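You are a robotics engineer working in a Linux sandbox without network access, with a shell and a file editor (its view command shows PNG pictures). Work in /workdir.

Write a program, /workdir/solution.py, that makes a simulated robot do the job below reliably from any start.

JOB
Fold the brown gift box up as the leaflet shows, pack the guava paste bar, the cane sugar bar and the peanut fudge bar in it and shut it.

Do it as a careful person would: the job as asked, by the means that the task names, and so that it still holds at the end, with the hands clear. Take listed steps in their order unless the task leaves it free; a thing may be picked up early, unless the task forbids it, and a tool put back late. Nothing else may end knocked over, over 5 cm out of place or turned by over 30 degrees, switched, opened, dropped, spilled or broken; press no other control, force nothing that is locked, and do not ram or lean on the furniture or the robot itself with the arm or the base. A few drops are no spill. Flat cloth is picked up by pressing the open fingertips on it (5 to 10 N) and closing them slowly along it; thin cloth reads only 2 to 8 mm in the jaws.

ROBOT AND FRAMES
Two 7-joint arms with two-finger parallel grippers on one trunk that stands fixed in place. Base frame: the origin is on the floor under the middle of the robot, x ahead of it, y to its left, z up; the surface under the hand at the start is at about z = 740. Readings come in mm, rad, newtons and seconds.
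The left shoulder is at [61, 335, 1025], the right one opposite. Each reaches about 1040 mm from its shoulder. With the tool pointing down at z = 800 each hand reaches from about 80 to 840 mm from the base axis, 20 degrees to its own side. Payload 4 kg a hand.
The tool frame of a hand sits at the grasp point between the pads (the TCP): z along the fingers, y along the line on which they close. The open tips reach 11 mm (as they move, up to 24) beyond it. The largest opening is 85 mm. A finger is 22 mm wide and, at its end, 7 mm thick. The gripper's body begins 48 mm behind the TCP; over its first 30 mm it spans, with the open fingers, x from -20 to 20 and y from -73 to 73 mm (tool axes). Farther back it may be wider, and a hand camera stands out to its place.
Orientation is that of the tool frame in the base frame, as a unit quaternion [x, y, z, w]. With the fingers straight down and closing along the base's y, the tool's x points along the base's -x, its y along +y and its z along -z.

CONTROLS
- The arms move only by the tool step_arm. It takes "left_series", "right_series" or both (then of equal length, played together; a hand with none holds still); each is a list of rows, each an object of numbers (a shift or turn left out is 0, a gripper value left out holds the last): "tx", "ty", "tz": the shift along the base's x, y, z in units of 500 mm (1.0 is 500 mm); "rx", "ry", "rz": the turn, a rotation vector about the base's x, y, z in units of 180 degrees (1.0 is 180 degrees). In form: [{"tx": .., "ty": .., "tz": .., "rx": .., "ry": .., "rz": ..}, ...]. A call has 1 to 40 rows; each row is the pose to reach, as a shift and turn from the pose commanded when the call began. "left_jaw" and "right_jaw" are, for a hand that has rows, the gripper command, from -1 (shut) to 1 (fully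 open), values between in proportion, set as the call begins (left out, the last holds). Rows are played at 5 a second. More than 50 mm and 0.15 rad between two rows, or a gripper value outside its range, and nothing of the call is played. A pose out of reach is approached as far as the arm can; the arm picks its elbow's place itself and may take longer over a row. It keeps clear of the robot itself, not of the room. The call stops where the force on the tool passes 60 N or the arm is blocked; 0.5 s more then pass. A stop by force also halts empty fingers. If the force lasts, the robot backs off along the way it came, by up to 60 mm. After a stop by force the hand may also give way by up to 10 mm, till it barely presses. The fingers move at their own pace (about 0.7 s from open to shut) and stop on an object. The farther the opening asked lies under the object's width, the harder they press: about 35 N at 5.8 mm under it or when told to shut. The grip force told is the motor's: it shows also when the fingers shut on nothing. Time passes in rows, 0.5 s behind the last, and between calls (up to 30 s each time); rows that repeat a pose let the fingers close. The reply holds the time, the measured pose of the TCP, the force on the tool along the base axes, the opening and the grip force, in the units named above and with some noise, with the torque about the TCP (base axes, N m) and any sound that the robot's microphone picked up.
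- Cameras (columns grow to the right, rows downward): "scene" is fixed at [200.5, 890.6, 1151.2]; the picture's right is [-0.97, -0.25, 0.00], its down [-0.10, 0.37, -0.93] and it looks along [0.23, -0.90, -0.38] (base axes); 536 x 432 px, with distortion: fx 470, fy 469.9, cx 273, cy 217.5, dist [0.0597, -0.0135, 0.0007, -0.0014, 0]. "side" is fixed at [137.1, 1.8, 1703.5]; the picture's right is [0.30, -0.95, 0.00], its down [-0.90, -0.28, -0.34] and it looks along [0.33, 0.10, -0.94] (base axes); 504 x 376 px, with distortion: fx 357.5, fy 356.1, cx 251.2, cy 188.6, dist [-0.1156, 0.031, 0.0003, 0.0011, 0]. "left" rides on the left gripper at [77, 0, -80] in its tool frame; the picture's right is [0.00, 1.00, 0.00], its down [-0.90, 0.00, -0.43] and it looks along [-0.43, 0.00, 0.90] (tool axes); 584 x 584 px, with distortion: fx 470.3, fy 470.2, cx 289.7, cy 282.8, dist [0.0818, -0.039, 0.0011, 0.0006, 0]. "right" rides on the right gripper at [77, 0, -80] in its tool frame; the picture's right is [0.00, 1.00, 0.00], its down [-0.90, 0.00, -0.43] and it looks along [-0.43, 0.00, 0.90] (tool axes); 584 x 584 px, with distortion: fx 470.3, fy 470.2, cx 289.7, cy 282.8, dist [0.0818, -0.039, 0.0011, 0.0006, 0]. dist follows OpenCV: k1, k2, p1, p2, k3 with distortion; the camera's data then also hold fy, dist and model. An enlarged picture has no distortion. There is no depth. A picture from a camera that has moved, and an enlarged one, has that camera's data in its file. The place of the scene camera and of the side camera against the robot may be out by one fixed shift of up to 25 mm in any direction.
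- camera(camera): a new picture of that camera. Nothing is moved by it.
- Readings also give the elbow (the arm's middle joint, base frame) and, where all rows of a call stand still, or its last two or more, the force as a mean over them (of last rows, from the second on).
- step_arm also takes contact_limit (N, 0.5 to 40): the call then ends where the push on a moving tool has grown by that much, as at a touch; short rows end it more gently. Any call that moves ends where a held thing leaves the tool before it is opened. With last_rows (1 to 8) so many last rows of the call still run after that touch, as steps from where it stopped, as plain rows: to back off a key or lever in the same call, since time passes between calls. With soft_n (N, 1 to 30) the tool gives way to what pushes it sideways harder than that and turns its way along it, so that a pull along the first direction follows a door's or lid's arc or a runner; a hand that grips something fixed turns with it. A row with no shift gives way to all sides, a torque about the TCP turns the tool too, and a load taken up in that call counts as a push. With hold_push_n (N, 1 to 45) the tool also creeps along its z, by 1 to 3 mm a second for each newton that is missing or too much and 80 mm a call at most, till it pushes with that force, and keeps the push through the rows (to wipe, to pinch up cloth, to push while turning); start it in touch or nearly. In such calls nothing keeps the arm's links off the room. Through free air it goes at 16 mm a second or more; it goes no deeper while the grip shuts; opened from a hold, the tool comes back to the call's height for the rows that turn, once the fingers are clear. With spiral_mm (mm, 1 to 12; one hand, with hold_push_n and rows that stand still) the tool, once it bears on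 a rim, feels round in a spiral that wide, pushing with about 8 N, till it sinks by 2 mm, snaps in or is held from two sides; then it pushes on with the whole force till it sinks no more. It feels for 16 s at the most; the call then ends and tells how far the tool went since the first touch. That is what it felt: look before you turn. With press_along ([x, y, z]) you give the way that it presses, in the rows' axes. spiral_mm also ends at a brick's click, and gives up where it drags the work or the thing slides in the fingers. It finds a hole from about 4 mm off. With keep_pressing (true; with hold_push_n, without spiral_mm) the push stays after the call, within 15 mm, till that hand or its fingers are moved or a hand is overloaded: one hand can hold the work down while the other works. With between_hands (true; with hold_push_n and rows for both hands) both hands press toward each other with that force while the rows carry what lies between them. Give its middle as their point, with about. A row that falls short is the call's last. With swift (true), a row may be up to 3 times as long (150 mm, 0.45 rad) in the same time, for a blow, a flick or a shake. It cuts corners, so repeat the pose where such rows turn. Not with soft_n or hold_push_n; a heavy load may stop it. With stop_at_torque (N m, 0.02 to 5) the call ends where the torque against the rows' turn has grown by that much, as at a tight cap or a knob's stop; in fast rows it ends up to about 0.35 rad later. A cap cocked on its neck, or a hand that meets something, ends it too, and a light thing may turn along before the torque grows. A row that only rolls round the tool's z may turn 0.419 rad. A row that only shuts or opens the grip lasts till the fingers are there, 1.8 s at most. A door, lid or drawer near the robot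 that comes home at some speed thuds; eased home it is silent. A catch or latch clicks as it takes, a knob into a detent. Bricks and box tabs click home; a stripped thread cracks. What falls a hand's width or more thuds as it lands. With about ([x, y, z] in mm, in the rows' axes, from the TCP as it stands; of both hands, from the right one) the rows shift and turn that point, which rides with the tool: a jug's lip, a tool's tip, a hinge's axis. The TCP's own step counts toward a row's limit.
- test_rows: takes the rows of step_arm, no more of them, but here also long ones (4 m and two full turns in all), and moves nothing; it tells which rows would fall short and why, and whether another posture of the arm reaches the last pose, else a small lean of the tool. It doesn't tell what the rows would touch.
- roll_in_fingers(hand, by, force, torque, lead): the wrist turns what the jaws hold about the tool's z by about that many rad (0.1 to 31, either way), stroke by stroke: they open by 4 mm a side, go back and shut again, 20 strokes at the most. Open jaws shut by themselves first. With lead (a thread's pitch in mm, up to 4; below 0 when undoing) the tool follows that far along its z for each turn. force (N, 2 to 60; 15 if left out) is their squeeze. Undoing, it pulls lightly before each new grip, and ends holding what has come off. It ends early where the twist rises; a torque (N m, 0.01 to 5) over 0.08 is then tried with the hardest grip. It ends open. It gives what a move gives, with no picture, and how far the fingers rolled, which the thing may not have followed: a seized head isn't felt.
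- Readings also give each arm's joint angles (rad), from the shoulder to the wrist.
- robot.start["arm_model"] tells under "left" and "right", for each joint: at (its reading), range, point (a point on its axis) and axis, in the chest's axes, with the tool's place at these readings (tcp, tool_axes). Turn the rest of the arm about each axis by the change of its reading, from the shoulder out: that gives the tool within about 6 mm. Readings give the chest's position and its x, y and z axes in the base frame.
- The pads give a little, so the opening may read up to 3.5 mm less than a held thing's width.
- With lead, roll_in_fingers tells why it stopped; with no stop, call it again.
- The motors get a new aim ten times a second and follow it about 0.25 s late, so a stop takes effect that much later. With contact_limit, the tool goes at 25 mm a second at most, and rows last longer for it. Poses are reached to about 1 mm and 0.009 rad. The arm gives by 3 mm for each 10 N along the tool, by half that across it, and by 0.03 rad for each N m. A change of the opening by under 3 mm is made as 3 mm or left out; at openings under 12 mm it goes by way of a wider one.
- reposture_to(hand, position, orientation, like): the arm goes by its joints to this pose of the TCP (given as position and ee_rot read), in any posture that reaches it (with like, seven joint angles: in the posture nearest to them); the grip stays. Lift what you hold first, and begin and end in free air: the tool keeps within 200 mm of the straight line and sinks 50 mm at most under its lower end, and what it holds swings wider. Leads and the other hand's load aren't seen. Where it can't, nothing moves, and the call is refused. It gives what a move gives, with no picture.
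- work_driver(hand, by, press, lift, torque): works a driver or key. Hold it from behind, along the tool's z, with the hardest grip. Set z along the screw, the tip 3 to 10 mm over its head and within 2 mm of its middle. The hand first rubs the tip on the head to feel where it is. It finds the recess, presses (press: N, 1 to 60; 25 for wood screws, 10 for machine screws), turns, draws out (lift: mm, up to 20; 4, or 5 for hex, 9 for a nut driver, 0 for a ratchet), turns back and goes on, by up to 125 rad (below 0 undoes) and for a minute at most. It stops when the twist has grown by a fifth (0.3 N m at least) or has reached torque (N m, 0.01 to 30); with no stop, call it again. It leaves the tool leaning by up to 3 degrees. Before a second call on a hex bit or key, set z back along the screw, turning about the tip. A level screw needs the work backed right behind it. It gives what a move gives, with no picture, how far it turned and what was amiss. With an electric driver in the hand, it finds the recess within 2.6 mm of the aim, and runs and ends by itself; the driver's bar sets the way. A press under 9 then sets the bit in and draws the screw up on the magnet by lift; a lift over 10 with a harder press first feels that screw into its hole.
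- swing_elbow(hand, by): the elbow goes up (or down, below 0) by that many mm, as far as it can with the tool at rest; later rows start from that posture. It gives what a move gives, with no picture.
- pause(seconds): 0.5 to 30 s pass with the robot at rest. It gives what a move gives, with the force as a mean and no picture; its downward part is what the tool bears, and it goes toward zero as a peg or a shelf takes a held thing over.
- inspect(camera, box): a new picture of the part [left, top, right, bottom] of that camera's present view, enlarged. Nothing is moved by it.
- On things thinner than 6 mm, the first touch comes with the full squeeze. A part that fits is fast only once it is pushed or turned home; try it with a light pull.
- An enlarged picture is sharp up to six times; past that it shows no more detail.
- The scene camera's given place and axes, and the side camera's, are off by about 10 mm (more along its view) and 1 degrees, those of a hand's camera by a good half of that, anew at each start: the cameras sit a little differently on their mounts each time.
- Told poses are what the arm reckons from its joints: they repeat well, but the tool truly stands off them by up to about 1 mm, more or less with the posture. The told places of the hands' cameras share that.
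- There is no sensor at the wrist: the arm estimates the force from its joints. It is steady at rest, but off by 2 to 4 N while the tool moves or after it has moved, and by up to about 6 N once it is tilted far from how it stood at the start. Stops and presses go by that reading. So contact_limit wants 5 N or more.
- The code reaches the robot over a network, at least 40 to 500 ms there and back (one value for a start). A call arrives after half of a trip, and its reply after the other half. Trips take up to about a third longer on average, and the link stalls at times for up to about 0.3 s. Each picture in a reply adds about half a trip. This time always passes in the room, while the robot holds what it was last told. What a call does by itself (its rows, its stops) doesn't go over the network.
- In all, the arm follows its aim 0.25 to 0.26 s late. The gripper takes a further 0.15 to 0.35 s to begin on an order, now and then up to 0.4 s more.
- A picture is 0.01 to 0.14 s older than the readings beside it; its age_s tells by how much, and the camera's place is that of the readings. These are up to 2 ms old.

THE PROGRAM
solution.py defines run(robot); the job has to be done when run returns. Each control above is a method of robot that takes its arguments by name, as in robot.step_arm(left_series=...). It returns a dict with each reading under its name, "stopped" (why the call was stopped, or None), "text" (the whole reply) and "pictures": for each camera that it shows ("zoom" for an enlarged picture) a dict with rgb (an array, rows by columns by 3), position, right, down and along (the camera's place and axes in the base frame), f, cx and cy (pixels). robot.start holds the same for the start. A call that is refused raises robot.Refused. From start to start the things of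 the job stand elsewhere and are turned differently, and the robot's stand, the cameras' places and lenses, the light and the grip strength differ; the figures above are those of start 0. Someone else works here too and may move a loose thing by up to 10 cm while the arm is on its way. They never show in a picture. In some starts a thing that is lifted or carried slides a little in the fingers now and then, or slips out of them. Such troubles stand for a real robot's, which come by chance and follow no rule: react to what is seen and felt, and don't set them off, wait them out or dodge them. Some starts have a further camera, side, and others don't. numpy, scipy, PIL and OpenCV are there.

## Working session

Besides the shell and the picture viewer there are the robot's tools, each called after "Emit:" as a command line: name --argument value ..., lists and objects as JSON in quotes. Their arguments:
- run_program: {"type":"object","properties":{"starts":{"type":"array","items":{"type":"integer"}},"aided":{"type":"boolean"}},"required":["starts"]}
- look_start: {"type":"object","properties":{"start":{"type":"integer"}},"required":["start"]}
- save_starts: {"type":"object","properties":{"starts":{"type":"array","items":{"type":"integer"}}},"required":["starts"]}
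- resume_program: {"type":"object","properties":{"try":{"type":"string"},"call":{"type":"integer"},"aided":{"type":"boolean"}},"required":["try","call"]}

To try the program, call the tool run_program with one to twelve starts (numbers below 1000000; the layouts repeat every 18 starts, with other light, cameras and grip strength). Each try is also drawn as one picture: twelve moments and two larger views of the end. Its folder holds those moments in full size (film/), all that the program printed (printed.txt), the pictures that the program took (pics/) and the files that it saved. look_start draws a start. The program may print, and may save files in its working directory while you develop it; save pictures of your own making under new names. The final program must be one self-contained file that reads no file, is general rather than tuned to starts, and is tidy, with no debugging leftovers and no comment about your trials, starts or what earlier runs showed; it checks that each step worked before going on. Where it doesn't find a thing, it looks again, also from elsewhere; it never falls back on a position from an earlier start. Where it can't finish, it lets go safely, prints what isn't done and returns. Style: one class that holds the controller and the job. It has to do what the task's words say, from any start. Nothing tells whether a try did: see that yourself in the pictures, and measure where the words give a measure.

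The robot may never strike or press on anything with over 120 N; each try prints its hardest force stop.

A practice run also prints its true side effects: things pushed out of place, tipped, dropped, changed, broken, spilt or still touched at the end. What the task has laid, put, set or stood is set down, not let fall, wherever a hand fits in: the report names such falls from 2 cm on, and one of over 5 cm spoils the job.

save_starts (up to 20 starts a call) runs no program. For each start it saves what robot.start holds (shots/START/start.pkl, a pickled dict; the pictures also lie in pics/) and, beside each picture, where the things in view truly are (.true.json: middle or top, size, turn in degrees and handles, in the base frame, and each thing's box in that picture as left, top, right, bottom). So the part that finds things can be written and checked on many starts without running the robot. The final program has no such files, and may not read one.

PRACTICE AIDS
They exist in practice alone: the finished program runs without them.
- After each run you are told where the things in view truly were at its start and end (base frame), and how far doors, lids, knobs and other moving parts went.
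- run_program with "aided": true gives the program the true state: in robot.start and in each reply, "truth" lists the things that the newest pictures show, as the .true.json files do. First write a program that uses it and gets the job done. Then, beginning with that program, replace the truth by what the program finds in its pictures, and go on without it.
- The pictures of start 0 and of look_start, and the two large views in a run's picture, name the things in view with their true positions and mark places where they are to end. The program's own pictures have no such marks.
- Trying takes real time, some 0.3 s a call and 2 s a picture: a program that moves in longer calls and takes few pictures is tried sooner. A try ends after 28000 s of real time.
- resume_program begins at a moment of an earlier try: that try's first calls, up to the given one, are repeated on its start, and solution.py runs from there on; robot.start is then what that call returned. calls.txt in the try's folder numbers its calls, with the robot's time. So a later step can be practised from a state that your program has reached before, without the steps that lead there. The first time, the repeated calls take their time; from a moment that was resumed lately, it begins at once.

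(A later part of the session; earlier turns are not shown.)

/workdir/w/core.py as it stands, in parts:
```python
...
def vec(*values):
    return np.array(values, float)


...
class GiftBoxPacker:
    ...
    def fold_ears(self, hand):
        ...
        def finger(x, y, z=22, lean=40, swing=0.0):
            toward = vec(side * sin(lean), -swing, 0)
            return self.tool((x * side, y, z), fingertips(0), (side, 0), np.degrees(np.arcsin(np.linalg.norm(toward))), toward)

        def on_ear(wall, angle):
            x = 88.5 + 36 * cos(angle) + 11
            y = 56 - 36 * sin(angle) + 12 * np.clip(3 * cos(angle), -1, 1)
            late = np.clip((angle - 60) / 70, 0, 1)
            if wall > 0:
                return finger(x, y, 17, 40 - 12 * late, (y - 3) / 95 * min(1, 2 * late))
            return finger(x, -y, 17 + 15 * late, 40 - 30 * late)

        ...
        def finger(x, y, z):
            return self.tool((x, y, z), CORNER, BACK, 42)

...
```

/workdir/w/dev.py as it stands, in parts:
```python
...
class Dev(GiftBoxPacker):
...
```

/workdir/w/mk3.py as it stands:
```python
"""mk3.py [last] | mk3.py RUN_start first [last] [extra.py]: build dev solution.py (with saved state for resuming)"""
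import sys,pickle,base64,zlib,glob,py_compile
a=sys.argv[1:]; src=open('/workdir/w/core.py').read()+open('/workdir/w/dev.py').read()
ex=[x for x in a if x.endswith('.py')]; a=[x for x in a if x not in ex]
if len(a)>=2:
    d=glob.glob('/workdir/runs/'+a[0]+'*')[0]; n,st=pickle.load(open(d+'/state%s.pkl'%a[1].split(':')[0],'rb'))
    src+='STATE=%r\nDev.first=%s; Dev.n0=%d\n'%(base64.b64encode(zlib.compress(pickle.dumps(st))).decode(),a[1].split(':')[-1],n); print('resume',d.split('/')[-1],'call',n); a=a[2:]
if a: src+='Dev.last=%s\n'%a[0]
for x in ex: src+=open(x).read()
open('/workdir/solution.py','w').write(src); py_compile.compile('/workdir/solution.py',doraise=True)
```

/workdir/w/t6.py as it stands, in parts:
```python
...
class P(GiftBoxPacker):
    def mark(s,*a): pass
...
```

Emit:
run_program --starts '[936,938,941,943,927,930,934]' --aided true

```text
start 936: the program ran to its end; ended at 1324 s after 497 calls; force stops 0; side effects: none; picture: runs/055_start936/film.png
truly, at the start (base frame, mm): brown gift box middle [356.0, 31.0, 741.0], turned -54.0 degrees; guava paste bar middle [346.0, 398.0, 748.0], turned -49.0 degrees; brown gift box inside top [359.0, 33.0, 742.0], turned -54.0 degrees; cane sugar bar middle [454.0, 420.0, 748.0], turned 59.0 degrees; peanut fudge bar middle [509.0, -203.0, 748.0], turned 141.0 degrees; brown gift box right wall top middle [448.0, -97.0, 741.0], turned to 0.0 degrees (shut 90.0, open 0.0); brown gift box right outer wall middle [428.0, -69.0, 741.0], turned to -0.0 degrees (shut 90.0, open 0.0); brown gift box right inner wall middle [467.0, -125.0, 741.0], turned to 0.0 degrees (shut 90.0, open 0.0); brown gift box right back ear middle [492.0, -11.0, 741.0], turned to 0.0 degrees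 (shut 90.0, open 0.0); brown gift box left lid wing middle [437.0, 220.0, 741.0], turned to 0.0 degrees (shut 90.0, open 0.0); brown gift box right front ear middle [352.0, -112.0, 741.0], turned to -0.0 degrees (shut 90.0, open 0.0); brown gift box tuck flap middle [567.0, 181.0, 741.0], turned to -0.0 degrees (shut 90.0, open 0.0); brown gift box back wall middle [428.0, 82.0, 741.0], turned to -0.0 degrees (shut 90.0, open 0.0); brown gift box right lid wing middle [561.0, 46.0, 741.0], turned to 0.0 degrees (shut 90.0, open 0.0); brown gift box front wall middle [285.0, -20.0, 741.0], turned to 0.0 degrees (shut 90.0, open 0.0); brown gift box lid middle [498.0, 132.0, 741.0], turned to -0.0 degrees (shut 90.0, open 0.0)
truly, at the end (base frame, mm): brown gift box middle [428.0, -4.0, 741.0], turned -82.0 degrees; guava paste bar middle [346.0, 398.0, 748.0], turned -49.0 degrees; brown gift box inside top [432.0, -3.0, 742.0], turned -82.0 degrees; cane sugar bar middle [466.0, 446.0, 748.0], turned 60.0 degrees; peanut fudge bar middle [576.0, -274.0, 748.0], turned 140.0 degrees; brown gift box left inner wall middle [402.0, 173.0, 788.0], turned to 0.7 degrees (shut 90.0, open 0.0); brown gift box left lid wing middle [482.0, 107.0, 861.0], turned to 36.5 degrees (shut 90.0, open 0.0); brown gift box right wall top middle [448.0, -134.0, 794.0], turned to 26.3 degrees (shut 90.0, open 0.0); brown gift box right lid wing middle [504.0, -87.0, 863.0], turned to 62.3 degrees (shut 90.0, open 0.0); brown gift box left wall top middle [406.0, 144.0, 772.0], turned to 0.9 degrees (shut 90.0, open 0.0); brown gift box right inner wall middle [444.0, -106.0, 810.0], turned to 75.7 degrees (shut 90.0, open 0.0); brown gift box right outer wall middle [445.0, -114.0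, 766.0], turned to 51.5 degrees (shut 90.0, open 0.0); brown gift box left outer wall middle [411.0, 114.0, 756.0], turned to 27.5 degrees (shut 90.0, open 0.0); brown gift box right front ear middle [409.0, -96.0, 773.0], turned to 89.9 degrees (shut 90.0, open 0.0); brown gift box left back ear middle [454.0, 89.0, 776.0], turned to 89.9 degrees (shut 90.0, open 0.0); brown gift box tuck flap middle [531.0, 11.0, 938.0], turned to -2.6 degrees (shut 90.0, open 0.0)
truly, parts that move: brown gift box right wall top turns from 90 (shut) to 0 (open) degrees: 0 at the start, -0.3 to 53.5 on the way, 26.3 at the end; brown gift box right outer wall turns from 90 (shut) to 0 (open) degrees: -0 at the start, -0 to 90.4 on the way, 51.5 at the end; brown gift box right inner wall turns from 90 (shut) to 0 (open) degrees: 0 at the start, 0 to 127.9 on the way, 75.7 at the end; brown gift box right back ear turns from 90 (shut) to 0 (open) degrees: 0 at the start, -17.6 to 153.2 on the way, 86.2 at the end; brown gift box left lid wing turns from 90 (shut) to 0 (open) degrees: 0 at the start, 0 to 65.4 on the way, 36.5 at the end; brown gift box right front ear turns from 90 (shut) to 0 (open) degrees: -0 at the start, -11.3 to 154.9 on the way, 89.9 at the end; brown gift box tuck flap turns from 90 (shut) to 0 (open) degrees: -0 at the start, -28 to 81.3 on the way, -2.6 at the end; brown gift box back wall turns from 90 (shut) to 0 (open) degrees: -0 at the start, -0 to 148.1 on the way, 77.2 at the end
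REACH 335 ["right hand out of reach,approached as far as the arm can: row 1 (row 1: the arm can't take that pose from this posture; short by 0.0 mm and 0.052 rad)"] [[0.579,0.637,-0.206,1.922,0.22,0.59,-2.506],[1.304,0.754,0.733,2.25,1.063,-0.201,1.299]]
Trouble: a pose is out of reach
step 9 call 343
Trouble: the box is not to be made out
step 9 call 365
Trouble: the box is not to be made out
step 9 call 387
Trouble: the box is not to be made out
step 9 call 409
Trouble: the box is not to be made out
step 9 call 431
Trouble: the box is not to be made out
step 9 call 453
Trouble: the box is not to be made out
step 9 call 475
Trouble: the box is not to be made out
step 9 call 497
Not done: lock the right side, lock the left side, pack the guava paste bar, pack the cane sugar bar, pack the peanut fudge bar, fold the right wing, fold the left wing, bend the tuck flap, shut the lid
END bw=77 fw=86 lbe=90 lfe=89 liw=1 low=28 lwt=1 lw=36 lid=-0 rbe=86 rfe=90 riw=76 row=52 rwt=26 rw=62 tuck=-3 guav[-372,-13,8] cane[-397,114,8] pean[331,84,8]

start 938: the program ran to its end; ended at 1224 s after 476 calls; force stops 0; side effects: none; picture: runs/055_start938/film.png
truly, at the start (base frame, mm): brown gift box middle [367.0, 73.0, 741.0], turned -81.0 degrees; guava paste bar middle [433.0, 510.0, 748.0], turned 56.0 degrees; brown gift box inside top [371.0, 74.0, 742.0], turned -81.0 degrees; cane sugar bar middle [513.0, 307.0, 748.0], turned 104.0 degrees; peanut fudge bar middle [605.0, -213.0, 748.0], turned -73.0 degrees; brown gift box right lid wing middle [558.0, -3.0, 741.0], turned to 0.0 degrees (shut 90.0, open 0.0); brown gift box right back ear middle [470.0, -24.0, 741.0], turned to 0.0 degrees (shut 90.0, open 0.0); brown gift box right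 inner wall middle [398.0, -115.0, 741.0], turned to 0.0 degrees (shut 90.0, open 0.0); brown gift box right wall top middle [392.0, -82.0, 741.0], turned to 0.0 degrees (shut 90.0, open 0.0); brown gift box right outer wall middle [387.0, -48.0, 741.0], turned to -0.0 degrees (shut 90.0, open 0.0); brown gift box lid middle [539.0, 102.0, 741.0], turned to -0.0 degrees (shut 90.0, open 0.0); brown gift box back wall middle [454.0, 88.0, 741.0], turned to -0.0 degrees (shut 90.0, open 0.0); brown gift box tuck flap middle [622.0, 116.0, 741.0], turned to -0.0 degrees (shut 90.0, open 0.0); brown gift box left back ear middle [433.0, 199.0, 741.0], turned to 0.0 degrees (shut 90.0, open 0.0); brown gift box left inner wall middle [335.0, 262.0, 741.0], turned to 0.0 degrees (shut 90.0, open 0.0); gift box leaflet middle [806.0, 81.0, 873.0], turned -85.0 degrees
truly, at the end (base frame, mm): brown gift box middle [505.0, -398.0, 795.0], turned 36.0 degrees; guava paste bar middle [433.0, 510.0, 748.0], turned 56.0 degrees; brown gift box inside top [504.0, -397.0, 792.0], turned 36.0 degrees; cane sugar bar middle [565.0, 357.0, 748.0], turned 104.0 degrees; peanut fudge bar middle [620.0, -244.0, 748.0], turned -73.0 degrees; brown gift box front wall middle [496.0, -385.0, 860.0], turned to 84.4 degrees (shut 90.0, open 0.0); brown gift box left front ear middle [421.0, -431.0, 837.0], turned to 91.4 degrees (shut 90.0, open 0.0); brown gift box left outer wall middle [400.0, -456.0, 799.0], turned to 30.2 degrees (shut 90.0, open 0.0); brown gift box left wall top middle [367.0, -460.0, 803.0], turned to 0.9 degrees (shut 90.0, open 0.0); brown gift box left inner wall middle [333.0, -463.0, 808.0], turned to 1.0 degrees (shut 90.0, open 0.0); brown gift box right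 front ear middle [563.0, -327.0, 837.0], turned to 89.4 degrees (shut 90.0, open 0.0); brown gift box left back ear middle [407.0, -416.0, 766.0], turned to 87.8 degrees (shut 90.0, open 0.0); brown gift box right inner wall middle [553.0, -280.0, 812.0], turned to 74.5 degrees (shut 90.0, open 0.0); brown gift box right outer wall middle [582.0, -313.0, 801.0], turned to 47.6 degrees (shut 90.0, open 0.0); brown gift box back wall middle [478.0, -361.0, 741.0], turned to 75.9 degrees (shut 90.0, open 0.0); brown gift box right wall top middle [585.0, -280.0, 807.0], turned to 24.8 degrees (shut 90.0, open 0.0)
truly, parts that move: brown gift box right lid wing turns from 90 (shut) to 0 (open) degrees: 0 at the start, 0 to 71.2 on the way, 61.3 at the end; brown gift box right back ear turns from 90 (shut) to 0 (open) degrees: 0 at the start, -19.9 to 153.9 on the way, 87.3 at the end; brown gift box right inner wall turns from 90 (shut) to 0 (open) degrees: 0 at the start, 0 to 128.2 on the way, 74.5 at the end; brown gift box right wall top turns from 90 (shut) to 0 (open) degrees: 0 at the start, -0.3 to 55.7 on the way, 24.8 at the end; brown gift box right outer wall turns from 90 (shut) to 0 (open) degrees: -0 at the start, -0 to 90.4 on the way, 47.6 at the end; brown gift box lid turns from 90 (shut) to 0 (open) degrees: -0 at the start, -3.2 to 3.2 on the way, 0.2 at the end; brown gift box back wall turns from 90 (shut) to 0 (open) degrees: -0 at the start, -0 to 148.9 on the way, 75.9 at the end; brown gift box tuck flap turns from 90 (shut) to 0 (open) degrees: -0 at the start, -27.5 to 83.6 on the way, -0.5 at the end
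[195] ear [54,40,22] f[0,4,2] o0 box+1+1+3/+0 t3 bw=66 fw=93 lid=-3 rbe=154 rfe=-10 rw=71 the left wrist leant on something,up to 15 N
REACH 319 ["right hand out of reach,approached as far as the arm can: row 1 (row 1: the arm can't take that pose from this posture; short by 0.0 mm and 0.07 rad)"] [[0.581,0.637,-0.213,1.923,0.241,0.588,-2.538],[1.346,0.764,0.791,2.269,1.075,-0.246,1.288]]
Trouble: a pose is out of reach
REACH 320 ["left hand out of reach,approached as far as the arm can: row 1 (row 1: the arm can't take that pose from this posture; short by 0.0 mm and 0.052 rad)"] [[0.599,0.635,-0.192,1.927,0.241,0.569,-2.566],[1.33,0.761,0.784,2.264,1.087,-0.243,1.286]]
step 9 call 320
[330] fit 0.00 fw=84 liw=1 lid=0 rbe=87 riw=74 row=48 rwt=25 rw=61 tuck=-0 heard: thud
Trouble: the box is not to be made out
step 9 call 344
Trouble: the box is not to be made out
step 9 call 366
Trouble: the box is not to be made out
step 9 call 388
Trouble: the box is not to be made out
step 9 call 410
Trouble: the box is not to be made out
step 9 call 432
Trouble: the box is not to be made out
step 9 call 454
Trouble: the box is not to be made out
step 9 call 476
Not done: lock the right side, lock the left side, pack the guava paste bar, pack the cane sugar bar, pack the peanut fudge bar, fold the right wing, fold the left wing, bend the tuck flap, shut the lid
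END bw=76 fw=84 lbe=88 lfe=91 liw=1 low=30 lwt=1 lw=0 lid=0 rbe=87 rfe=89 riw=74 row=48 rwt=25 rw=61 tuck=-0 guav[1303,-500,8] cane[1116,-575,8] pean[530,-431,8]

start 941: the program ran to its end; ended at 1356 s after 532 calls; force stops 0; side effects: none; picture: runs/055_start941/film.png
truly, at the start (base frame, mm): brown gift box middle [488.0, 0.0, 741.0], turned -43.0 degrees; guava paste bar middle [419.0, 267.0, 748.0], turned 111.0 degrees; brown gift box inside top [491.0, 3.0, 742.0], turned -43.0 degrees; cane sugar bar middle [542.0, 323.0, 748.0], turned 22.0 degrees; peanut fudge bar middle [517.0, -332.0, 748.0], turned -168.0 degrees; brown gift box left lid wing middle [531.0, 201.0, 741.0], turned to 0.0 degrees (shut 90.0, open 0.0); brown gift box left back ear middle [465.0, 141.0, 741.0], turned to 0.0 degrees (shut 90.0, open 0.0); brown gift box lid middle [608.0, 127.0, 741.0], turned to -0.0 degrees (shut 90.0, open 0.0); brown gift box back wall middle [548.0, 64.0, 741.0], turned to -0.0 degrees (shut 90.0, open 0.0); brown gift box left outer wall middle [398.0, 85.0, 741.0], turned to -0.0 degrees (shut 90.0, open 0.0); brown gift box left wall top middle [373.0, 108.0, 741.0], turned to 0.0 degrees (shut 90.0, open 0.0); brown gift box tuck flap middle [665.0, 188.0, 741.0], turned to -0.0 degrees (shut 90.0, open 0.0); brown gift box left inner wall middle [349.0, 131.0, 741.0], turned to 0.0 degrees (shut 90.0, open 0.0); brown gift box front wall middle [428.0, -64.0, 741.0], turned to 0.0 degrees (shut 90.0, open 0.0); brown gift box right front ear middle [511.0, -140.0, 741.0], turned to -0.0 degrees (shut 90.0, open 0.0); brown gift box right outer wall middle [577.0, -84.0, 741.0], turned to -0.0 degrees (shut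 90.0, open 0.0)
truly, at the end (base frame, mm): brown gift box middle [486.0, -380.0, 795.0], turned 42.0 degrees; guava paste bar middle [349.0, 416.0, 748.0], turned 112.0 degrees; brown gift box inside top [485.0, -378.0, 792.0], turned 42.0 degrees; cane sugar bar middle [599.0, 345.0, 748.0], turned 22.0 degrees; peanut fudge bar middle [585.0, -365.0, 748.0], turned -168.0 degrees; brown gift box front wall middle [475.0, -368.0, 860.0], turned to 84.5 degrees (shut 90.0, open 0.0); brown gift box left front ear middle [404.0, -422.0, 836.0], turned to 89.0 degrees (shut 90.0, open 0.0); brown gift box left outer wall middle [388.0, -448.0, 799.0], turned to 29.5 degrees (shut 90.0, open 0.0); brown gift box left wall top middle [354.0, -456.0, 803.0], turned to 0.8 degrees (shut 90.0, open 0.0); brown gift box right front ear middle [536.0, -303.0, 836.0], turned to 89.4 degrees (shut 90.0, open 0.0); brown gift box left inner wall middle [322.0, -463.0, 807.0], turned to 0.9 degrees (shut 90.0, open 0.0); brown gift box left back ear middle [391.0, -407.0, 766.0], turned to 89.5 degrees (shut 90.0, open 0.0); brown gift box right inner wall middle [521.0, -257.0, 812.0], turned to 74.6 degrees (shut 90.0, open 0.0); brown gift box right outer wall middle [554.0, -287.0, 801.0], turned to 48.4 degrees (shut 90.0, open 0.0); brown gift box right wall top middle [553.0, -254.0, 807.0], turned to 24.1 degrees (shut 90.0, open 0.0); brown gift box back wall middle [456.0, -346.0, 741.0], turned to 76.4 degrees (shut 90.0, open 0.0)
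truly, parts that move: brown gift box left lid wing turns from 90 (shut) to 0 (open) degrees: 0 at the start, 0 to 63 on the way, 35.1 at the end; brown gift box left back ear turns from 90 (shut) to 0 (open) degrees: 0 at the start, -19.2 to 152.6 on the way, 89.5 at the end; brown gift box lid turns from 90 (shut) to 0 (open) degrees: -0 at the start, -1.7 to 3.8 on the way, 0.1 at the end; brown gift box back wall turns from 90 (shut) to 0 (open) degrees: -0 at the start, -0 to 148.7 on the way, 76.4 at the end; brown gift box left outer wall turns from 90 (shut) to 0 (open) degrees: -0 at the start, -2.1 to 57.6 on the way, 29.5 at the end; brown gift box left wall top turns from 90 (shut) to 0 (open) degrees: 0 at the start, 0 to 1.8 on the way, 0.8 at the end; brown gift box tuck flap turns from 90 (shut) to 0 (open) degrees: -0 at the start, -28.1 to 84.3 on the way, -0.6 at the end; brown gift box left inner wall turns from 90 (shut) to 0 (open) degrees: 0 at the start, 0 to 1.2 on the way, 0.9 at the end
Trouble: the hand was held up
step 5 call 234
REACH 375 ["right hand out of reach,approached as far as the arm can: row 1 (row 1: the arm can't take that pose from this posture; short by 0.0 mm and 0.052 rad)"] [[0.586,0.637,-0.206,1.925,0.234,0.585,-2.525],[1.347,0.775,0.801,2.262,1.073,-0.257,1.276]]
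Trouble: a pose is out of reach
REACH 376 ["left hand out of reach,approached as far as the arm can: row 1 (row 1: the arm can't take that pose from this posture; short by 0.0 mm and 0.052 rad)"] [[0.606,0.635,-0.182,1.929,0.236,0.564,-2.555],[1.349,0.782,0.813,2.262,1.065,-0.258,1.279]]
step 9 call 376
Trouble: the box is not to be made out
step 9 call 400
Trouble: the box is not to be made out
step 9 call 422
Trouble: the box is not to be made out
step 9 call 444
Trouble: the box is not to be made out
step 9 call 466
Trouble: the box is not to be made out
step 9 call 488
Trouble: the box is not to be made out
step 9 call 510
Trouble: the box is not to be made out
step 9 call 532
Not done: lock the right side, lock the left side, pack the guava paste bar, pack the cane sugar bar, pack the peanut fudge bar, fold the right wing, fold the left wing, bend the tuck flap, shut the lid
END bw=76 fw=84 lbe=90 lfe=89 liw=1 low=30 lwt=1 lw=35 lid=0 rbe=87 rfe=89 riw=75 row=48 rwt=24 rw=60 tuck=-1 guav[-152,-413,8] cane[-6,-628,8] pean[-473,-1163,8]

start 943: the program ran to its end; ended at 1581 s after 605 calls; force stops 0; side effects: none; picture: runs/055_start943/film.png
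truly, at the start (base frame, mm): brown gift box middle [435.0, 217.0, 741.0], turned -72.0 degrees; guava paste bar middle [451.0, 412.0, 750.0], turned -164.0 degrees; brown gift box inside top [438.0, 218.0, 742.0], turned -72.0 degrees; cane sugar bar middle [460.0, 501.0, 748.0], turned -3.0 degrees; peanut fudge bar middle [488.0, -187.0, 748.0], turned 1.0 degrees; brown gift box right front ear middle [387.0, 83.0, 741.0], turned to -0.0 degrees (shut 90.0, open 0.0); brown gift box right inner wall middle [493.0, 35.0, 741.0], turned to -0.0 degrees (shut 90.0, open 0.0); brown gift box right wall top middle [483.0, 67.0, 741.0], turned to -0.0 degrees (shut 90.0, open 0.0); brown gift box right outer wall middle [472.0, 100.0, 741.0], turned to -0.0 degrees (shut 90.0, open 0.0); brown gift box left inner wall middle [376.0, 399.0, 741.0], turned to 0.0 degrees (shut 90.0, open 0.0); brown gift box left wall top middle [387.0, 367.0, 741.0], turned to 0.0 degrees (shut 90.0, open 0.0); brown gift box left back ear middle [482.0, 351.0, 741.0], turned to 0.0 degrees (shut 90.0, open 0.0); brown gift box left outer wall middle [397.0, 334.0, 741.0], turned to -0.0 degrees (shut 90.0, open 0.0); brown gift box front wall middle [351.0, 190.0, 741.0], turned to -0.0 degrees (shut 90.0, open 0.0); brown gift box left lid wing middle [570.0, 372.0, 741.0], turned to 0.0 degrees (shut 90.0, open 0.0); brown gift box right back ear middle [551.0, 136.0, 741.0], turned to 0.0 degrees (shut 90.0, open 0.0)
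truly, at the end (base frame, mm): brown gift box middle [405.0, -243.0, 797.0], turned 2.0 degrees; guava paste bar middle [348.0, 541.0, 748.0], turned -164.0 degrees; brown gift box inside top [405.0, -242.0, 793.0], turned 2.0 degrees; cane sugar bar middle [465.0, 546.0, 748.0], turned -2.0 degrees; peanut fudge bar middle [609.0, -294.0, 748.0], turned 2.0 degrees; brown gift box front wall middle [404.0, -218.0, 857.0], turned to 87.7 degrees (shut 90.0, open 0.0); brown gift box right front ear middle [493.0, -213.0, 832.0], turned to 90.1 degrees (shut 90.0, open 0.0); brown gift box left front ear middle [315.0, -219.0, 832.0], turned to 88.6 degrees (shut 90.0, open 0.0); brown gift box right outer wall middle [515.0, -215.0, 799.0], turned to 51.1 degrees (shut 90.0, open 0.0); brown gift box left outer wall middle [285.0, -234.0, 798.0], turned to 25.3 degrees (shut 90.0, open 0.0); brown gift box right inner wall middle [504.0, -176.0, 804.0], turned to 77.8 degrees (shut 90.0, open 0.0); brown gift box right wall top middle [535.0, -187.0, 802.0], turned to 33.4 degrees (shut 90.0, open 0.0); brown gift box right back ear middle [493.0, -204.0, 766.0], turned to 87.5 degrees (shut 90.0, open 0.0); brown gift box left wall top middle [253.0, -221.0, 800.0], turned to -1.2 degrees (shut 90.0, open 0.0); brown gift box left back ear middle [315.0, -210.0, 766.0], turned to 87.4 degrees (shut 90.0, open 0.0); brown gift box back wall middle [404.0, -205.0, 741.0], turned to 83.8 degrees (shut 90.0, open 0.0)
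truly, parts that move: brown gift box right front ear turns from 90 (shut) to 0 (open) degrees: -0 at the start, -12.2 to 156 on the way, 90.1 at the end; brown gift box right inner wall turns from 90 (shut) to 0 (open) degrees: -0 at the start, -0 to 131 on the way, 77.8 at the end; brown gift box right wall top turns from 90 (shut) to 0 (open) degrees: -0 at the start, -0.3 to 68.7 on the way, 33.4 at the end; brown gift box right outer wall turns from 90 (shut) to 0 (open) degrees: -0 at the start, -0 to 90.8 on the way, 51.1 at the end; brown gift box left inner wall turns from 90 (shut) to 0 (open) degrees: 0 at the start, -1 to 1 on the way, -1 at the end; brown gift box left wall top turns from 90 (shut) to 0 (open) degrees: 0 at the start, -1.2 to 1.3 on the way, -1.2 at the end; brown gift box left back ear turns from 90 (shut) to 0 (open) degrees: 0 at the start, -19.6 to 151.4 on the way, 87.4 at the end; brown gift box left outer wall turns from 90 (shut) to 0 (open) degrees: -0 at the start, -0 to 58.3 on the way, 25.3 at the end
Trouble: the side wall has not locked
step 9 call 389
[459] fit 0.02 bw=84 fw=88 lfe=89 low=25 lwt=-1 rbe=88 riw=78 row=51 rwt=33 rw=62 tuck=0 heard: thud
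Trouble: the box is not to be made out
step 9 call 473
Trouble: the box is not to be made out
step 9 call 495
Trouble: the box is not to be made out
step 9 call 517
Trouble: the box is not to be made out
step 9 call 539
Trouble: the box is not to be made out
step 9 call 561
Trouble: the box is not to be made out
step 9 call 583
Trouble: the box is not to be made out
step 9 call 605
Not done: lock the right side, lock the left side, pack the guava paste bar, pack the cane sugar bar, pack the peanut fudge bar, fold the right wing, fold the left wing, bend the tuck flap, shut the lid
END bw=84 fw=88 lbe=87 lfe=89 liw=-1 low=25 lwt=-1 lw=0 lid=0 rbe=88 rfe=90 riw=78 row=51 rwt=33 rw=62 tuck=0 guav[655,-97,8] cane[627,-211,8] pean[-220,-118,8]

start 927: the program ran to its end; ended at 1391 s after 495 calls; force stops 0; side effects: none; picture: runs/055_start927/film.png
truly, at the start (base frame, mm): brown gift box middle [655.0, 85.0, 741.0], turned 132.0 degrees; guava paste bar middle [484.0, 351.0, 748.0], turned -111.0 degrees; brown gift box inside top [652.0, 82.0, 742.0], turned 132.0 degrees; cane sugar bar middle [710.0, 324.0, 748.0], turned 170.0 degrees; peanut fudge bar middle [628.0, -315.0, 748.0], turned -2.0 degrees; brown gift box left lid wing middle [597.0, -112.0, 741.0], turned to 0.0 degrees (shut 90.0, open 0.0); brown gift box tuck flap middle [464.0, -89.0, 741.0], turned to -0.0 degrees (shut 90.0, open 0.0); brown gift box lid middle [526.0, -33.0, 741.0], turned to -0.0 degrees (shut 90.0, open 0.0); brown gift box back wall middle [590.0, 25.0, 741.0], turned to -0.0 degrees (shut 90.0, open 0.0); brown gift box left back ear middle [667.0, -57.0, 741.0], turned to 0.0 degrees (shut 90.0, open 0.0); brown gift box right inner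 wall middle [526.0, 226.0, 741.0], turned to 0.0 degrees (shut 90.0, open 0.0); brown gift box right wall top middle [549.0, 201.0, 741.0], turned to 0.0 degrees (shut 90.0, open 0.0); brown gift box right lid wing middle [453.0, 45.0, 741.0], turned to 0.0 degrees (shut 90.0, open 0.0); brown gift box right outer wall middle [572.0, 176.0, 741.0], turned to -0.0 degrees (shut 90.0, open 0.0); brown gift box right front ear middle [643.0, 227.0, 741.0], turned to -0.0 degrees (shut 90.0, open 0.0); brown gift box right back ear middle [515.0, 110.0, 741.0], turned to 0.0 degrees (shut 90.0, open 0.0)
truly, at the end (base frame, mm): brown gift box middle [579.0, -66.0, 794.0], turned -70.0 degrees; guava paste bar middle [501.0, 433.0, 748.0], turned -111.0 degrees; brown gift box inside top [581.0, -66.0, 791.0], turned -70.0 degrees; cane sugar bar middle [624.0, 451.0, 748.0], turned 170.0 degrees; peanut fudge bar middle [628.0, -431.0, 748.0], turned -3.0 degrees; brown gift box right front ear middle [630.0, -142.0, 839.0], turned to 89.9 degrees (shut 90.0, open 0.0); brown gift box left inner wall middle [564.0, 117.0, 809.0], turned to -0.5 degrees (shut 90.0, open 0.0); brown gift box right outer wall middle [639.0, -164.0, 802.0], turned to 48.9 degrees (shut 90.0, open 0.0); brown gift box right wall top middle [670.0, -176.0, 810.0], turned to 24.9 degrees (shut 90.0, open 0.0); brown gift box front wall middle [591.0, -62.0, 862.0], turned to 81.8 degrees (shut 90.0, open 0.0); brown gift box left wall top middle [559.0, 84.0, 804.0], turned to -0.7 degrees (shut 90.0, open 0.0); brown gift box right inner wall middle [678.0, -145.0, 815.0], turned to 74.5 degrees (shut 90.0, open 0.0)
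truly, parts that move: brown gift box left lid wing turns from 90 (shut) to 0 (open) degrees: 0 at the start, -0.1 to 0.1 on the way, -0 at the end; brown gift box tuck flap turns from 90 (shut) to 0 (open) degrees: -0 at the start, -27.7 to 85 on the way, -2.3 at the end; brown gift box lid turns from 90 (shut) to 0 (open) degrees: -0 at the start, -2.1 to 4 on the way, 0.3 at the end; brown gift box back wall turns from 90 (shut) to 0 (open) degrees: -0 at the start, -0 to 147.6 on the way, 72.7 at the end; brown gift box left back ear turns from 90 (shut) to 0 (open) degrees: 0 at the start, -14.6 to 150.4 on the way, 88.1 at the end; brown gift box right inner wall turns from 90 (shut) to 0 (open) degrees: 0 at the start, 0 to 128.1 on the way, 74.5 at the end; brown gift box right wall top turns from 90 (shut) to 0 (open) degrees: 0 at the start, -0.3 to 54.8 on the way, 24.9 at the end; brown gift box right lid wing turns from 90 (shut) to 0 (open) degrees: 0 at the start, 0 to 69.8 on the way, 61.2 at the end
REACH 333 ["right hand out of reach,approached as far as the arm can: row 1 (row 1: the arm can't take that pose from this posture; short by 0.0 mm and 0.07 rad)"] [[0.489,0.784,-0.124,1.56,0.126,0.789,-2.253],[0.37,0.763,-0.314,1.909,1.485,0.408,1.278]]
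Trouble: a pose is out of reach
[341] FAILED bw=76 fw=82 lfe=85 liw=-0 low=29? lwt=-1 rbe=87 riw=74 row=49 rwt=25 rw=61 heard: thud
step 9 call 341
Trouble: the box is not to be made out
step 9 call 363
Trouble: the box is not to be made out
step 9 call 385
Trouble: the box is not to be made out
step 9 call 407
Trouble: the box is not to be made out
step 9 call 429
Trouble: the box is not to be made out
step 9 call 451
Trouble: the box is not to be made out
step 9 call 473
Trouble: the box is not to be made out
step 9 call 495
Not done: lock the right side, lock the left side, pack the guava paste bar, pack the cane sugar bar, pack the peanut fudge bar, fold the right wing, fold the left wing, bend the tuck flap, shut the lid
END bw=73 fw=82 lbe=88 lfe=85 liw=-0 low=30 lwt=-1 lw=-0 lid=0 rbe=87 rfe=90 riw=74 row=49 rwt=25 rw=61 tuck=-2 guav[-495,105,8] cane[-459,224,8] pean[342,-145,8]

start 930: the program ran to its end; ended at 1442 s after 514 calls; force stops 0; side effects: none; picture: runs/055_start930/film.png
truly, at the start (base frame, mm): brown gift box middle [348.0, 34.0, 741.0], turned -86.0 degrees; guava paste bar middle [618.0, 421.0, 748.0], turned 15.0 degrees; brown gift box inside top [352.0, 35.0, 742.0], turned -86.0 degrees; cane sugar bar middle [454.0, 324.0, 748.0], turned 163.0 degrees; peanut fudge bar middle [565.0, -152.0, 748.0], turned 93.0 degrees; brown gift box right lid wing middle [532.0, -58.0, 741.0], turned to 0.0 degrees (shut 90.0, open 0.0); brown gift box right back ear middle [443.0, -72.0, 741.0], turned to 0.0 degrees (shut 90.0, open 0.0); brown gift box lid middle [523.0, 48.0, 741.0], turned to -0.0 degrees (shut 90.0, open 0.0); brown gift box right wall top middle [360.0, -123.0, 741.0], turned to 0.0 degrees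 (shut 90.0, open 0.0); brown gift box right inner wall middle [363.0, -156.0, 741.0], turned to 0.0 degrees (shut 90.0, open 0.0); brown gift box right outer wall middle [358.0, -88.0, 741.0], turned to -0.0 degrees (shut 90.0, open 0.0); brown gift box back wall middle [436.0, 41.0, 741.0], turned to -0.0 degrees (shut 90.0, open 0.0); brown gift box tuck flap middle [606.0, 54.0, 741.0], turned to -0.0 degrees (shut 90.0, open 0.0); gift box leaflet middle [796.0, 16.0, 873.0], turned -90.0 degrees; brown gift box right front ear middle [271.0, -85.0, 741.0], turned to -0.0 degrees (shut 90.0, open 0.0); brown gift box left lid wing middle [515.0, 154.0, 741.0], turned to 0.0 degrees (shut 90.0, open 0.0)
truly, at the end (base frame, mm): brown gift box middle [441.0, 0.0, 741.0], turned -85.0 degrees; guava paste bar middle [618.0, 421.0, 748.0], turned 15.0 degrees; brown gift box inside top [445.0, 0.0, 742.0], turned -85.0 degrees; cane sugar bar middle [494.0, 429.0, 748.0], turned 161.0 degrees; peanut fudge bar middle [585.0, -269.0, 748.0], turned 93.0 degrees; brown gift box left inner wall middle [426.0, 179.0, 788.0], turned to 1.0 degrees (shut 90.0, open 0.0); brown gift box left lid wing middle [514.0, 113.0, 858.0], turned to 0.1 degrees (shut 90.0, open 0.0); brown gift box right wall top middle [451.0, -131.0, 794.0], turned to 26.6 degrees (shut 90.0, open 0.0); brown gift box right lid wing middle [510.0, -89.0, 863.0], turned to 62.1 degrees (shut 90.0, open 0.0); brown gift box left wall top middle [428.0, 149.0, 772.0], turned to 1.0 degrees (shut 90.0, open 0.0); brown gift box right inner wall middle [449.0, -103.0, 810.0], turned to 75.8 degrees (shut 90.0, open 0.0); brown gift box right outer wall middle [450.0, -111.0, 766.0], turned to 51.5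 degrees (shut 90.0, open 0.0); brown gift box left outer wall middle [431.0, 119.0, 756.0], turned to 27.3 degrees (shut 90.0, open 0.0); brown gift box left back ear middle [472.0, 92.0, 776.0], turned to 88.2 degrees (shut 90.0, open 0.0); brown gift box right front ear middle [416.0, -91.0, 772.0], turned to 89.9 degrees (shut 90.0, open 0.0); brown gift box left front ear middle [401.0, 86.0, 772.0], turned to 89.3 degrees (shut 90.0, open 0.0)
truly, parts that move: brown gift box right lid wing turns from 90 (shut) to 0 (open) degrees: 0 at the start, 0 to 68 on the way, 62.1 at the end; brown gift box right back ear turns from 90 (shut) to 0 (open) degrees: 0 at the start, -19.7 to 152.5 on the way, 86.3 at the end; brown gift box lid turns from 90 (shut) to 0 (open) degrees: -0 at the start, -3.3 to 7.4 on the way, -0.4 at the end; brown gift box right wall top turns from 90 (shut) to 0 (open) degrees: 0 at the start, -0.3 to 54.3 on the way, 26.6 at the end; brown gift box right inner wall turns from 90 (shut) to 0 (open) degrees: 0 at the start, 0 to 128.1 on the way, 75.8 at the end; brown gift box right outer wall turns from 90 (shut) to 0 (open) degrees: -0 at the start, -0 to 90.4 on the way, 51.5 at the end; brown gift box back wall turns from 90 (shut) to 0 (open) degrees: -0 at the start, -0 to 148.9 on the way, 77.5 at the end; brown gift box tuck flap turns from 90 (shut) to 0 (open) degrees: -0 at the start, -28.1 to 82.2 on the way, -0.8 at the end
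Trouble: the cane sugar bar is not in the fingers
step 1 call 53
[228] ear [54,40,22] f[-2,1,-1] o0 box+1-0+3/+0 t2 bw=66 fw=92 lid=-3 rbe=152 rfe=-14 rw=68 the left wrist leant on something,up to 8 N the left wrist leant on something,up to 5 N
REACH 352 ["right hand out of reach,approached as far as the arm can: row 1 (row 1: the arm can't take that pose from this posture; short by 0.0 mm and 0.052 rad)"] [[0.581,0.637,-0.204,1.925,0.222,0.583,-2.515],[0.775,0.639,-0.017,2.234,1.88,0.319,0.571]]
Trouble: a pose is out of reach
step 9 call 360
Trouble: the box is not to be made out
step 9 call 382
Trouble: the box is not to be made out
step 9 call 404
Trouble: the box is not to be made out
step 9 call 426
Trouble: the box is not to be made out
step 9 call 448
Trouble: the box is not to be made out
step 9 call 470
Trouble: the box is not to be made out
step 9 call 492
Trouble: the box is not to be made out
step 9 call 514
Not done: lock the right side, lock the left side, pack the guava paste bar, pack the cane sugar bar, pack the peanut fudge bar, fold the right wing, fold the left wing, bend the tuck flap, shut the lid
END bw=78 fw=88 lbe=88 lfe=89 liw=1 low=27 lwt=1 lw=0 lid=-0 rbe=86 rfe=90 riw=76 row=52 rwt=27 rw=62 tuck=-1 guav[-345,237,8] cane[-375,116,8] pean[329,84,8]

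start 934: the program ran to its end; ended at 1381 s after 531 calls; force stops 0; side effects: none; picture: runs/055_start934/film.png
truly, at the start (base frame, mm): brown gift box middle [513.0, -184.0, 741.0], turned -135.0 degrees; guava paste bar middle [436.0, 161.0, 748.0], turned 102.0 degrees; brown gift box inside top [516.0, -187.0, 742.0], turned -135.0 degrees; cane sugar bar middle [546.0, 237.0, 748.0], turned -86.0 degrees; peanut fudge bar middle [340.0, -437.0, 748.0], turned -78.0 degrees; brown gift box right outer wall middle [425.0, -271.0, 741.0], turned to -0.0 degrees (shut 90.0, open 0.0); brown gift box right back ear middle [493.0, -325.0, 741.0], turned to 0.0 degrees (shut 90.0, open 0.0); brown gift box right wall top middle [401.0, -295.0, 741.0], turned to 0.0 degrees (shut 90.0, open 0.0); brown gift box back wall middle [575.0, -247.0, 741.0], turned to -0.0 degrees (shut 90.0, open 0.0); brown gift box right inner wall middle [377.0, -318.0, 741.0], turned to 0.0 degrees (shut 90.0, open 0.0); brown gift box right front ear middle [372.0, -202.0, 741.0], turned to -0.0 degrees (shut 90.0, open 0.0); brown gift box right lid wing middle [561.0, -384.0, 741.0], turned to 0.0 degrees (shut 90.0, open 0.0); brown gift box front wall middle [451.0, -122.0, 741.0], turned to 0.0 degrees (shut 90.0, open 0.0); brown gift box left front ear middle [533.0, -43.0, 741.0], turned to -0.0 degrees (shut 90.0, open 0.0); brown gift box lid middle [636.0, -309.0, 741.0], turned to -0.0 degrees (shut 90.0, open 0.0); brown gift box left back ear middle [654.0, -166.0, 741.0], turned to 0.0 degrees (shut 90.0, open 0.0)
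truly, at the end (base frame, mm): brown gift box middle [485.0, -265.0, 795.0], turned 34.0 degrees; guava paste bar middle [559.0, 363.0, 748.0], turned 102.0 degrees; brown gift box inside top [484.0, -263.0, 792.0], turned 34.0 degrees; cane sugar bar middle [469.0, 442.0, 748.0], turned -85.0 degrees; peanut fudge bar middle [350.0, -470.0, 748.0], turned -78.0 degrees; brown gift box left front ear middle [400.0, -296.0, 835.0], turned to 89.9 degrees (shut 90.0, open 0.0); brown gift box front wall middle [476.0, -251.0, 859.0], turned to 87.2 degrees (shut 90.0, open 0.0); brown gift box left outer wall middle [378.0, -320.0, 799.0], turned to 26.8 degrees (shut 90.0, open 0.0); brown gift box left wall top middle [345.0, -325.0, 803.0], turned to 0.7 degrees (shut 90.0, open 0.0); brown gift box left inner wall middle [311.0, -328.0, 807.0], turned to 0.8 degrees (shut 90.0, open 0.0); brown gift box left back ear middle [387.0, -277.0, 766.0], turned to 90.0 degrees (shut 90.0, open 0.0); brown gift box right front ear middle [546.0, -197.0, 835.0], turned to 89.7 degrees (shut 90.0, open 0.0); brown gift box back wall middle [460.0, -227.0, 741.0], turned to 75.4 degrees (shut 90.0, open 0.0); brown gift box right outer wall middle [565.0, -183.0, 801.0], turned to 48.7 degrees (shut 90.0, open 0.0); brown gift box right inner wall middle [537.0, -152.0, 812.0], turned to 74.7 degrees (shut 90.0, open 0.0); brown gift box left lid wing middle [326.0, -210.0, 756.0], turned to 38.0 degrees (shut 90.0, open 0.0)
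truly, parts that move: brown gift box right outer wall turns from 90 (shut) to 0 (open) degrees: -0 at the start, -0 to 90.4 on the way, 48.7 at the end; brown gift box right back ear turns from 90 (shut) to 0 (open) degrees: 0 at the start, -18.8 to 152.5 on the way, 87.3 at the end; brown gift box right wall top turns from 90 (shut) to 0 (open) degrees: 0 at the start, -0.3 to 59.8 on the way, 30 at the end; brown gift box back wall turns from 90 (shut) to 0 (open) degrees: -0 at the start, -0 to 148.5 on the way, 75.4 at the end; brown gift box right inner wall turns from 90 (shut) to 0 (open) degrees: 0 at the start, 0 to 128 on the way, 74.7 at the end; brown gift box right front ear turns from 90 (shut) to 0 (open) degrees: -0 at the start, -9.6 to 153.7 on the way, 89.7 at the end; brown gift box right lid wing turns from 90 (shut) to 0 (open) degrees: 0 at the start, 0 to 70.3 on the way, 47.5 at the end; brown gift box front wall turns from 90 (shut) to 0 (open) degrees: 0 at the start, 0 to 145.5 on the way, 87.2 at the end
[363] fit 0.01 bw=75 fw=87 lbe=90 lfe=90 low=27 lw=38 rbe=87 riw=75 row=49 rwt=30 rw=48 tuck=0 heard: thud
Trouble: the box is not to be made out
step 9 call 377
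Trouble: the box is not to be made out
step 9 call 399
Trouble: the box is not to be made out
step 9 call 421
Trouble: the box is not to be made out
step 9 call 443
Trouble: the box is not to be made out
step 9 call 465
Trouble: the box is not to be made out
step 9 call 487
Trouble: the box is not to be made out
step 9 call 509
Trouble: the box is not to be made out
step 9 call 531
Not done: lock the right side, lock the left side, pack the guava paste bar, pack the cane sugar bar, pack the peanut fudge bar, fold the right wing, fold the left wing, bend the tuck flap, shut the lid
END bw=75 fw=87 lbe=90 lfe=90 liw=1 low=27 lwt=1 lw=38 lid=-0 rbe=87 rfe=90 riw=75 row=49 rwt=30 rw=48 tuck=0 guav[224,-463,8] cane[343,-470,8] pean[-124,322,8]
```

```bash
cd /workdir; for d in runs/055*; do echo "${d:5} "; grep -E "^\[[0-9]+\] ear " $d/marks.txt | sed -E 's/ o0//' | cut -c1-110; done; grep -h -E "seen|grip|\] bar [0-9]|carried" runs/055*/marks.txt | sed -E 's/\[-?[0-9]+,-?[0-9]+,-?[0-9]+\] f\[[^]]*\] o[0-9]+ (box[^ ]* )?//; s/^\[[0-9]+\] //' | tr '\n' '|' | cut -c1-3000
```

```text
055_start927 
[209] ear [54,40,22] f[-1,-1,-2] box+0+2+5/+1 t4 bw=68 fw=94 rbe=154 rw=70
[213] ear [55,-29,34] f[-3,1,0] box+1+1+1/+0 rfe=154
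[235] ear [-54,40,22] f[1,2,0] box+0+1+0/+0 bw=69 lbe=150
[239] ear [-56,-29,34] f[0,2,0] box-1+0+0/+0 lfe=153
055_start930 
[228] ear [54,40,22] f[-2,1,-1] box+1-0+3/+0 t2 bw=66 fw=92 lid=-3 rbe=152 rfe=-14 rw=68 the left wrist leant 
[232] ear [56,-29,33] f[-2,0,0] box+1-1+1/+0 rfe=154
[254] ear [-54,41,22] f[-2,1,0] box+2+1+0/+0 lbe=149
[258] ear [-56,-29,34] f[-1,1,0] box+2-0+0/+0 bw=68 lfe=151
055_start934 
[211] ear [54,40,22] f[1,-2,-1] box-1+1+4/+0 t3 bw=67 fw=92 lid=-3 rbe=152 rfe=-7 rw=70
[215] ear [56,-29,33] f[0,0,1] box+0+0+1/+0 rfe=154
[237] ear [-54,40,22] f[-2,0,-2] box-2+1+4/-1 t2 bw=67 fw=92 lbe=154 low=-2 lw=70 row=1
[241] ear [-56,-30,34] f[-1,-1,0] box-2+0+1/+0 t1 lfe=154
055_start936 
[210] ear [54,40,22] f[2,-1,1] box+0+1+4/+1 t3 bw=68 fw=93 rbe=153 rfe=-10 rw=71
[214] ear [56,-29,34] f[1,1,1] box+1-0+0/+0 rfe=155
[236] ear [-53,40,22] f[-2,-1,-1] box+0+1+4/-1 t2 bw=66 fw=92 lbe=152 low=-2 lw=65 row=1
[240] ear [-55,-28,33] f[-2,1,0] box+0+0+1/+0 t1 lfe=153
055_start938 
[195] ear [54,40,22] f[0,4,2] box+1+1+3/+0 t3 bw=66 fw=93 lid=-3 rbe=154 rfe=-10 rw=71 the left wrist leant on
[199] ear [55,-29,34] f[0,1,2] box+1-0+0/+0 rfe=153
[221] ear [-53,39,21] f[-1,1,0] box+1+1+0/+0 lbe=149
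[225] ear [-56,-30,33] f[0,1,-1] box+1-0+0/+0 bw=68 lfe=156
055_start941 
[225] ear [57,39,30] f[15,-2,20] box-16+5+12/+8 t13 bw=82 fw=102 rbe=114 rfe=-7 rw=25
[251] ear [54,40,22] f[1,-1,2] box+1-0+0/+0 bw=67 rbe=151
[255] ear [55,-29,33] f[2,1,0] box+2-0+0/+0 rfe=156
[277] ear [-54,40,21] f[-1,0,1] box+0+0+4/-1 t2 bw=66 fw=92 lbe=152 low=-2 lw=63 row=1
[281] ear [-56,-29,33] f[-1,1,2] box-0-1+2/+0 t1 lfe=152
055_start943 
[238] ear [54,40,22] f[-1,-1,-1] box-1+1+4/+0 t4 bw=68 fw=94 lid=-3 rbe=154 rfe=-3 rw=72
[242] ear [55,-29,34] f[0,1,0] box+0+0+0/+0 rfe=155
[264] ear [-54,40,22] f[1,0,-2] box+1-0+0/+0 bw=67 lbe=150
[268] ear [-56,-29,33] f[1,1,-2] box+1-0+0/+0 lfe=152
grip 0.6 |bar 0.8 held[-9,0,19] t0 |seen 0.82 held[-9,0,19] t0 |seen 0.81 held[-9,0,19] t0 |carried 1.1 held[-9,0,19] t0 |grip 18.0 |bar 18.2 held[-7,-1,19] t0 |seen 0.94 held[-7,-1,19] t0 |seen 0.91 held[-7,-2,20] t0 |carried 18.7 held[-7,-2,20] t0 |grip 4.9 |bar 4.3 held[-8,0,19] t0 |seen 0.93 held[-7,0,18] t0 |seen 0.94 held[-8,0,19] t0 |carried 4.0 held[-8,0,19] t0 |grip 17.9 |seen 0.64 held[-9,0,46] t0  STOP stopped in row 1 (left hand): the held thing left the tool; |grip 19.4 |bar 19.3 held[-7,0,20] t0 |seen 0.96 held[-8,2,20] t0 |seen 0.97 held[-8,1,19] t0 |carried 19.5 held[-8,1,19] t0 |grip 4.8 |bar 4.5 held[-5,0,19] t0 |seen 0.99 held[-4,0,18] t0 |seen 0.97 held[-6,0,19] t0 |carried 4.3 held[-6,0,19] t0 |grip 1.3 |bar 0.4 held[-9,0,18] t0 |seen 0.83 held[-9,0,18] t0 |seen 0.82 held[-9,0,19] t0 |carried 0.5 held[-9,0,19] t0 |seen 0.84 held[-9,0,17] t0 |grip 20.2 |bar 20.5 held[-9,-1,18] t0 |seen 0.91 held[-9,0,19] t0 |seen 0.90 held[-9,-1,18] t0 |carried 19.9 held[-9,-1,18] t0 |grip 4.7 |bar 4.4 held[-6,0,19] t0 |seen 0.95 held[-6,0,19] t0 |seen 0.95 held[-6,0,19] t0 |carried 4.7 held[-6,0,19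] t0 |grip 5.3 |bar 5.0 held[-7,0,18] t0 |seen 0.95 held[-7,0,18] t0 |seen 0.94 held[-8,0,17] t0 |carried 4.3 held[-8,0,17] t0 |grip 3.6 |bar 3.1 held[-5,0,19] t0 |seen 0.99 held[-6,-1,19] t0 |seen 0.97 held[-5,0,19] t0 |carried 2.9 held[-5,0,19] t0 |grip 17.8 |bar 17.6 held[-8,0,19] t0 |seen 0.98 held[-8,0,19] t0 |seen 0.98 held[-8,-1,18] t0 |carried 17.9 held[-8,-1,18] t0 |grip 4.7 |bar 4.3 held[-5,0,20] t0 |seen 0.98 held[-5,0,19] t0 |seen 0.95 held[-5,-1,20] t0 |carried 4.7 held[-5,-1,20] t0 |grip 0.9 |bar 0.4 held[-6,0,19] t1 |seen 0.91 held[-6,0,19] t1 |seen 0.90 held[-7,0,20] t2 |carried 0.9 held[-7,0,20] t2 |seen 0.90 held[-7,0,18] t0 |grip 17.7 |bar 18.1 held[-8,0,18] t0 |seen 0.97 held[-8,0,19] t0 |seen 0.99 held[-8,0,19] t0 |carried 18.4 held[-8,0,19] t0 |grip 3.4 |bar 3.9 held[-6,0,19] t0 |seen 0.98 held[-6,0,18] t0 |seen 0.96 held[-6,0,19] t0 |carried 3.8 held[-6,0,19] t0 |grip 1.4 |bar 0.9 held[-3,0,18] t2 |seen 0.83 held[-3,0,18] t2 |seen 0.84 held[-4,0,19] t2 |carried 1.4 held[-4,0,19] t2 |grip 18.4 |bar 18.2 held[-6,0,19] t0 |seen 0.92 held[-6,0,19] t0 |seen 0.93 held[-6,0,18] t0 |carried 18.6 held[-6,0,18] t0 |grip 5.3 |bar 5.3 held[-6,0,20] t0 |seen 0.94 held[-6,-1,19] t0 |seen 0.94 held[-8,0,19] t0 |carried 5.2 held[-8,0,19] t0 |grip 4.6 |bar 5.3 held[-6,0,18] t0 |seen 0.94 held[-6,-1,18] t0 |seen 0.92 held[-7,0,18] t0 |carried 4.5 held[-7,0,18] t0 |
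```

```bash
cd /workdir/w && python3 - <<'E'
s=open('core.py').read()
def rep(a,b):
    global s
    assert s.count(a)==1,(s.count(a),a)
    s=s.replace(a,b)
rep('''                return finger(x, y, 17, 40 - 12 * late, (y - 3) / 95 * min(1, 2 * late))
''','''                # The gripper's linkage has to pass in front of the lid's wing, and then keep behind the front ear.
                linkage, z = np.interp(angle, (115, 160), (-9, 9)), np.interp(angle, (50, 85, 120, 160), (17, 28, 28, 17))
                return finger(x, y, z, 40 - 12 * late, (y - linkage) / 88 * np.clip((angle - 55) / 30, 0, 1))
''')
open('core.py','w').write(s)
E
cat > x2.py <<'E'

DY={1:5,-1:-5}
_t=Dev.tool
def xtool(s,local,tip,camera,lean=0,toward=None):
    if lean: local=vec(*local)+(0,DY[camera[0]],0)
    return _t(s,local,tip,camera,lean,toward)
Dev.tool=xtool
_m=Dev.move
def xmove(s,h,*p,**k):
    if len(p)==18:
        for i,j in ((0,9),(9,11),(11,13),(13,15),(15,17),(17,18)): _m(s,h,*p[i:j],**k); s.mark('part%d'%j,h)
        return False
    return _m(s,h,*p,**k)
Dev.move=xmove
TRIES=1
E
cd ..; python3 w/mk3.py 051_start929 5 6 w/x2.py
```

```text
resume 051_start929 call 268
```

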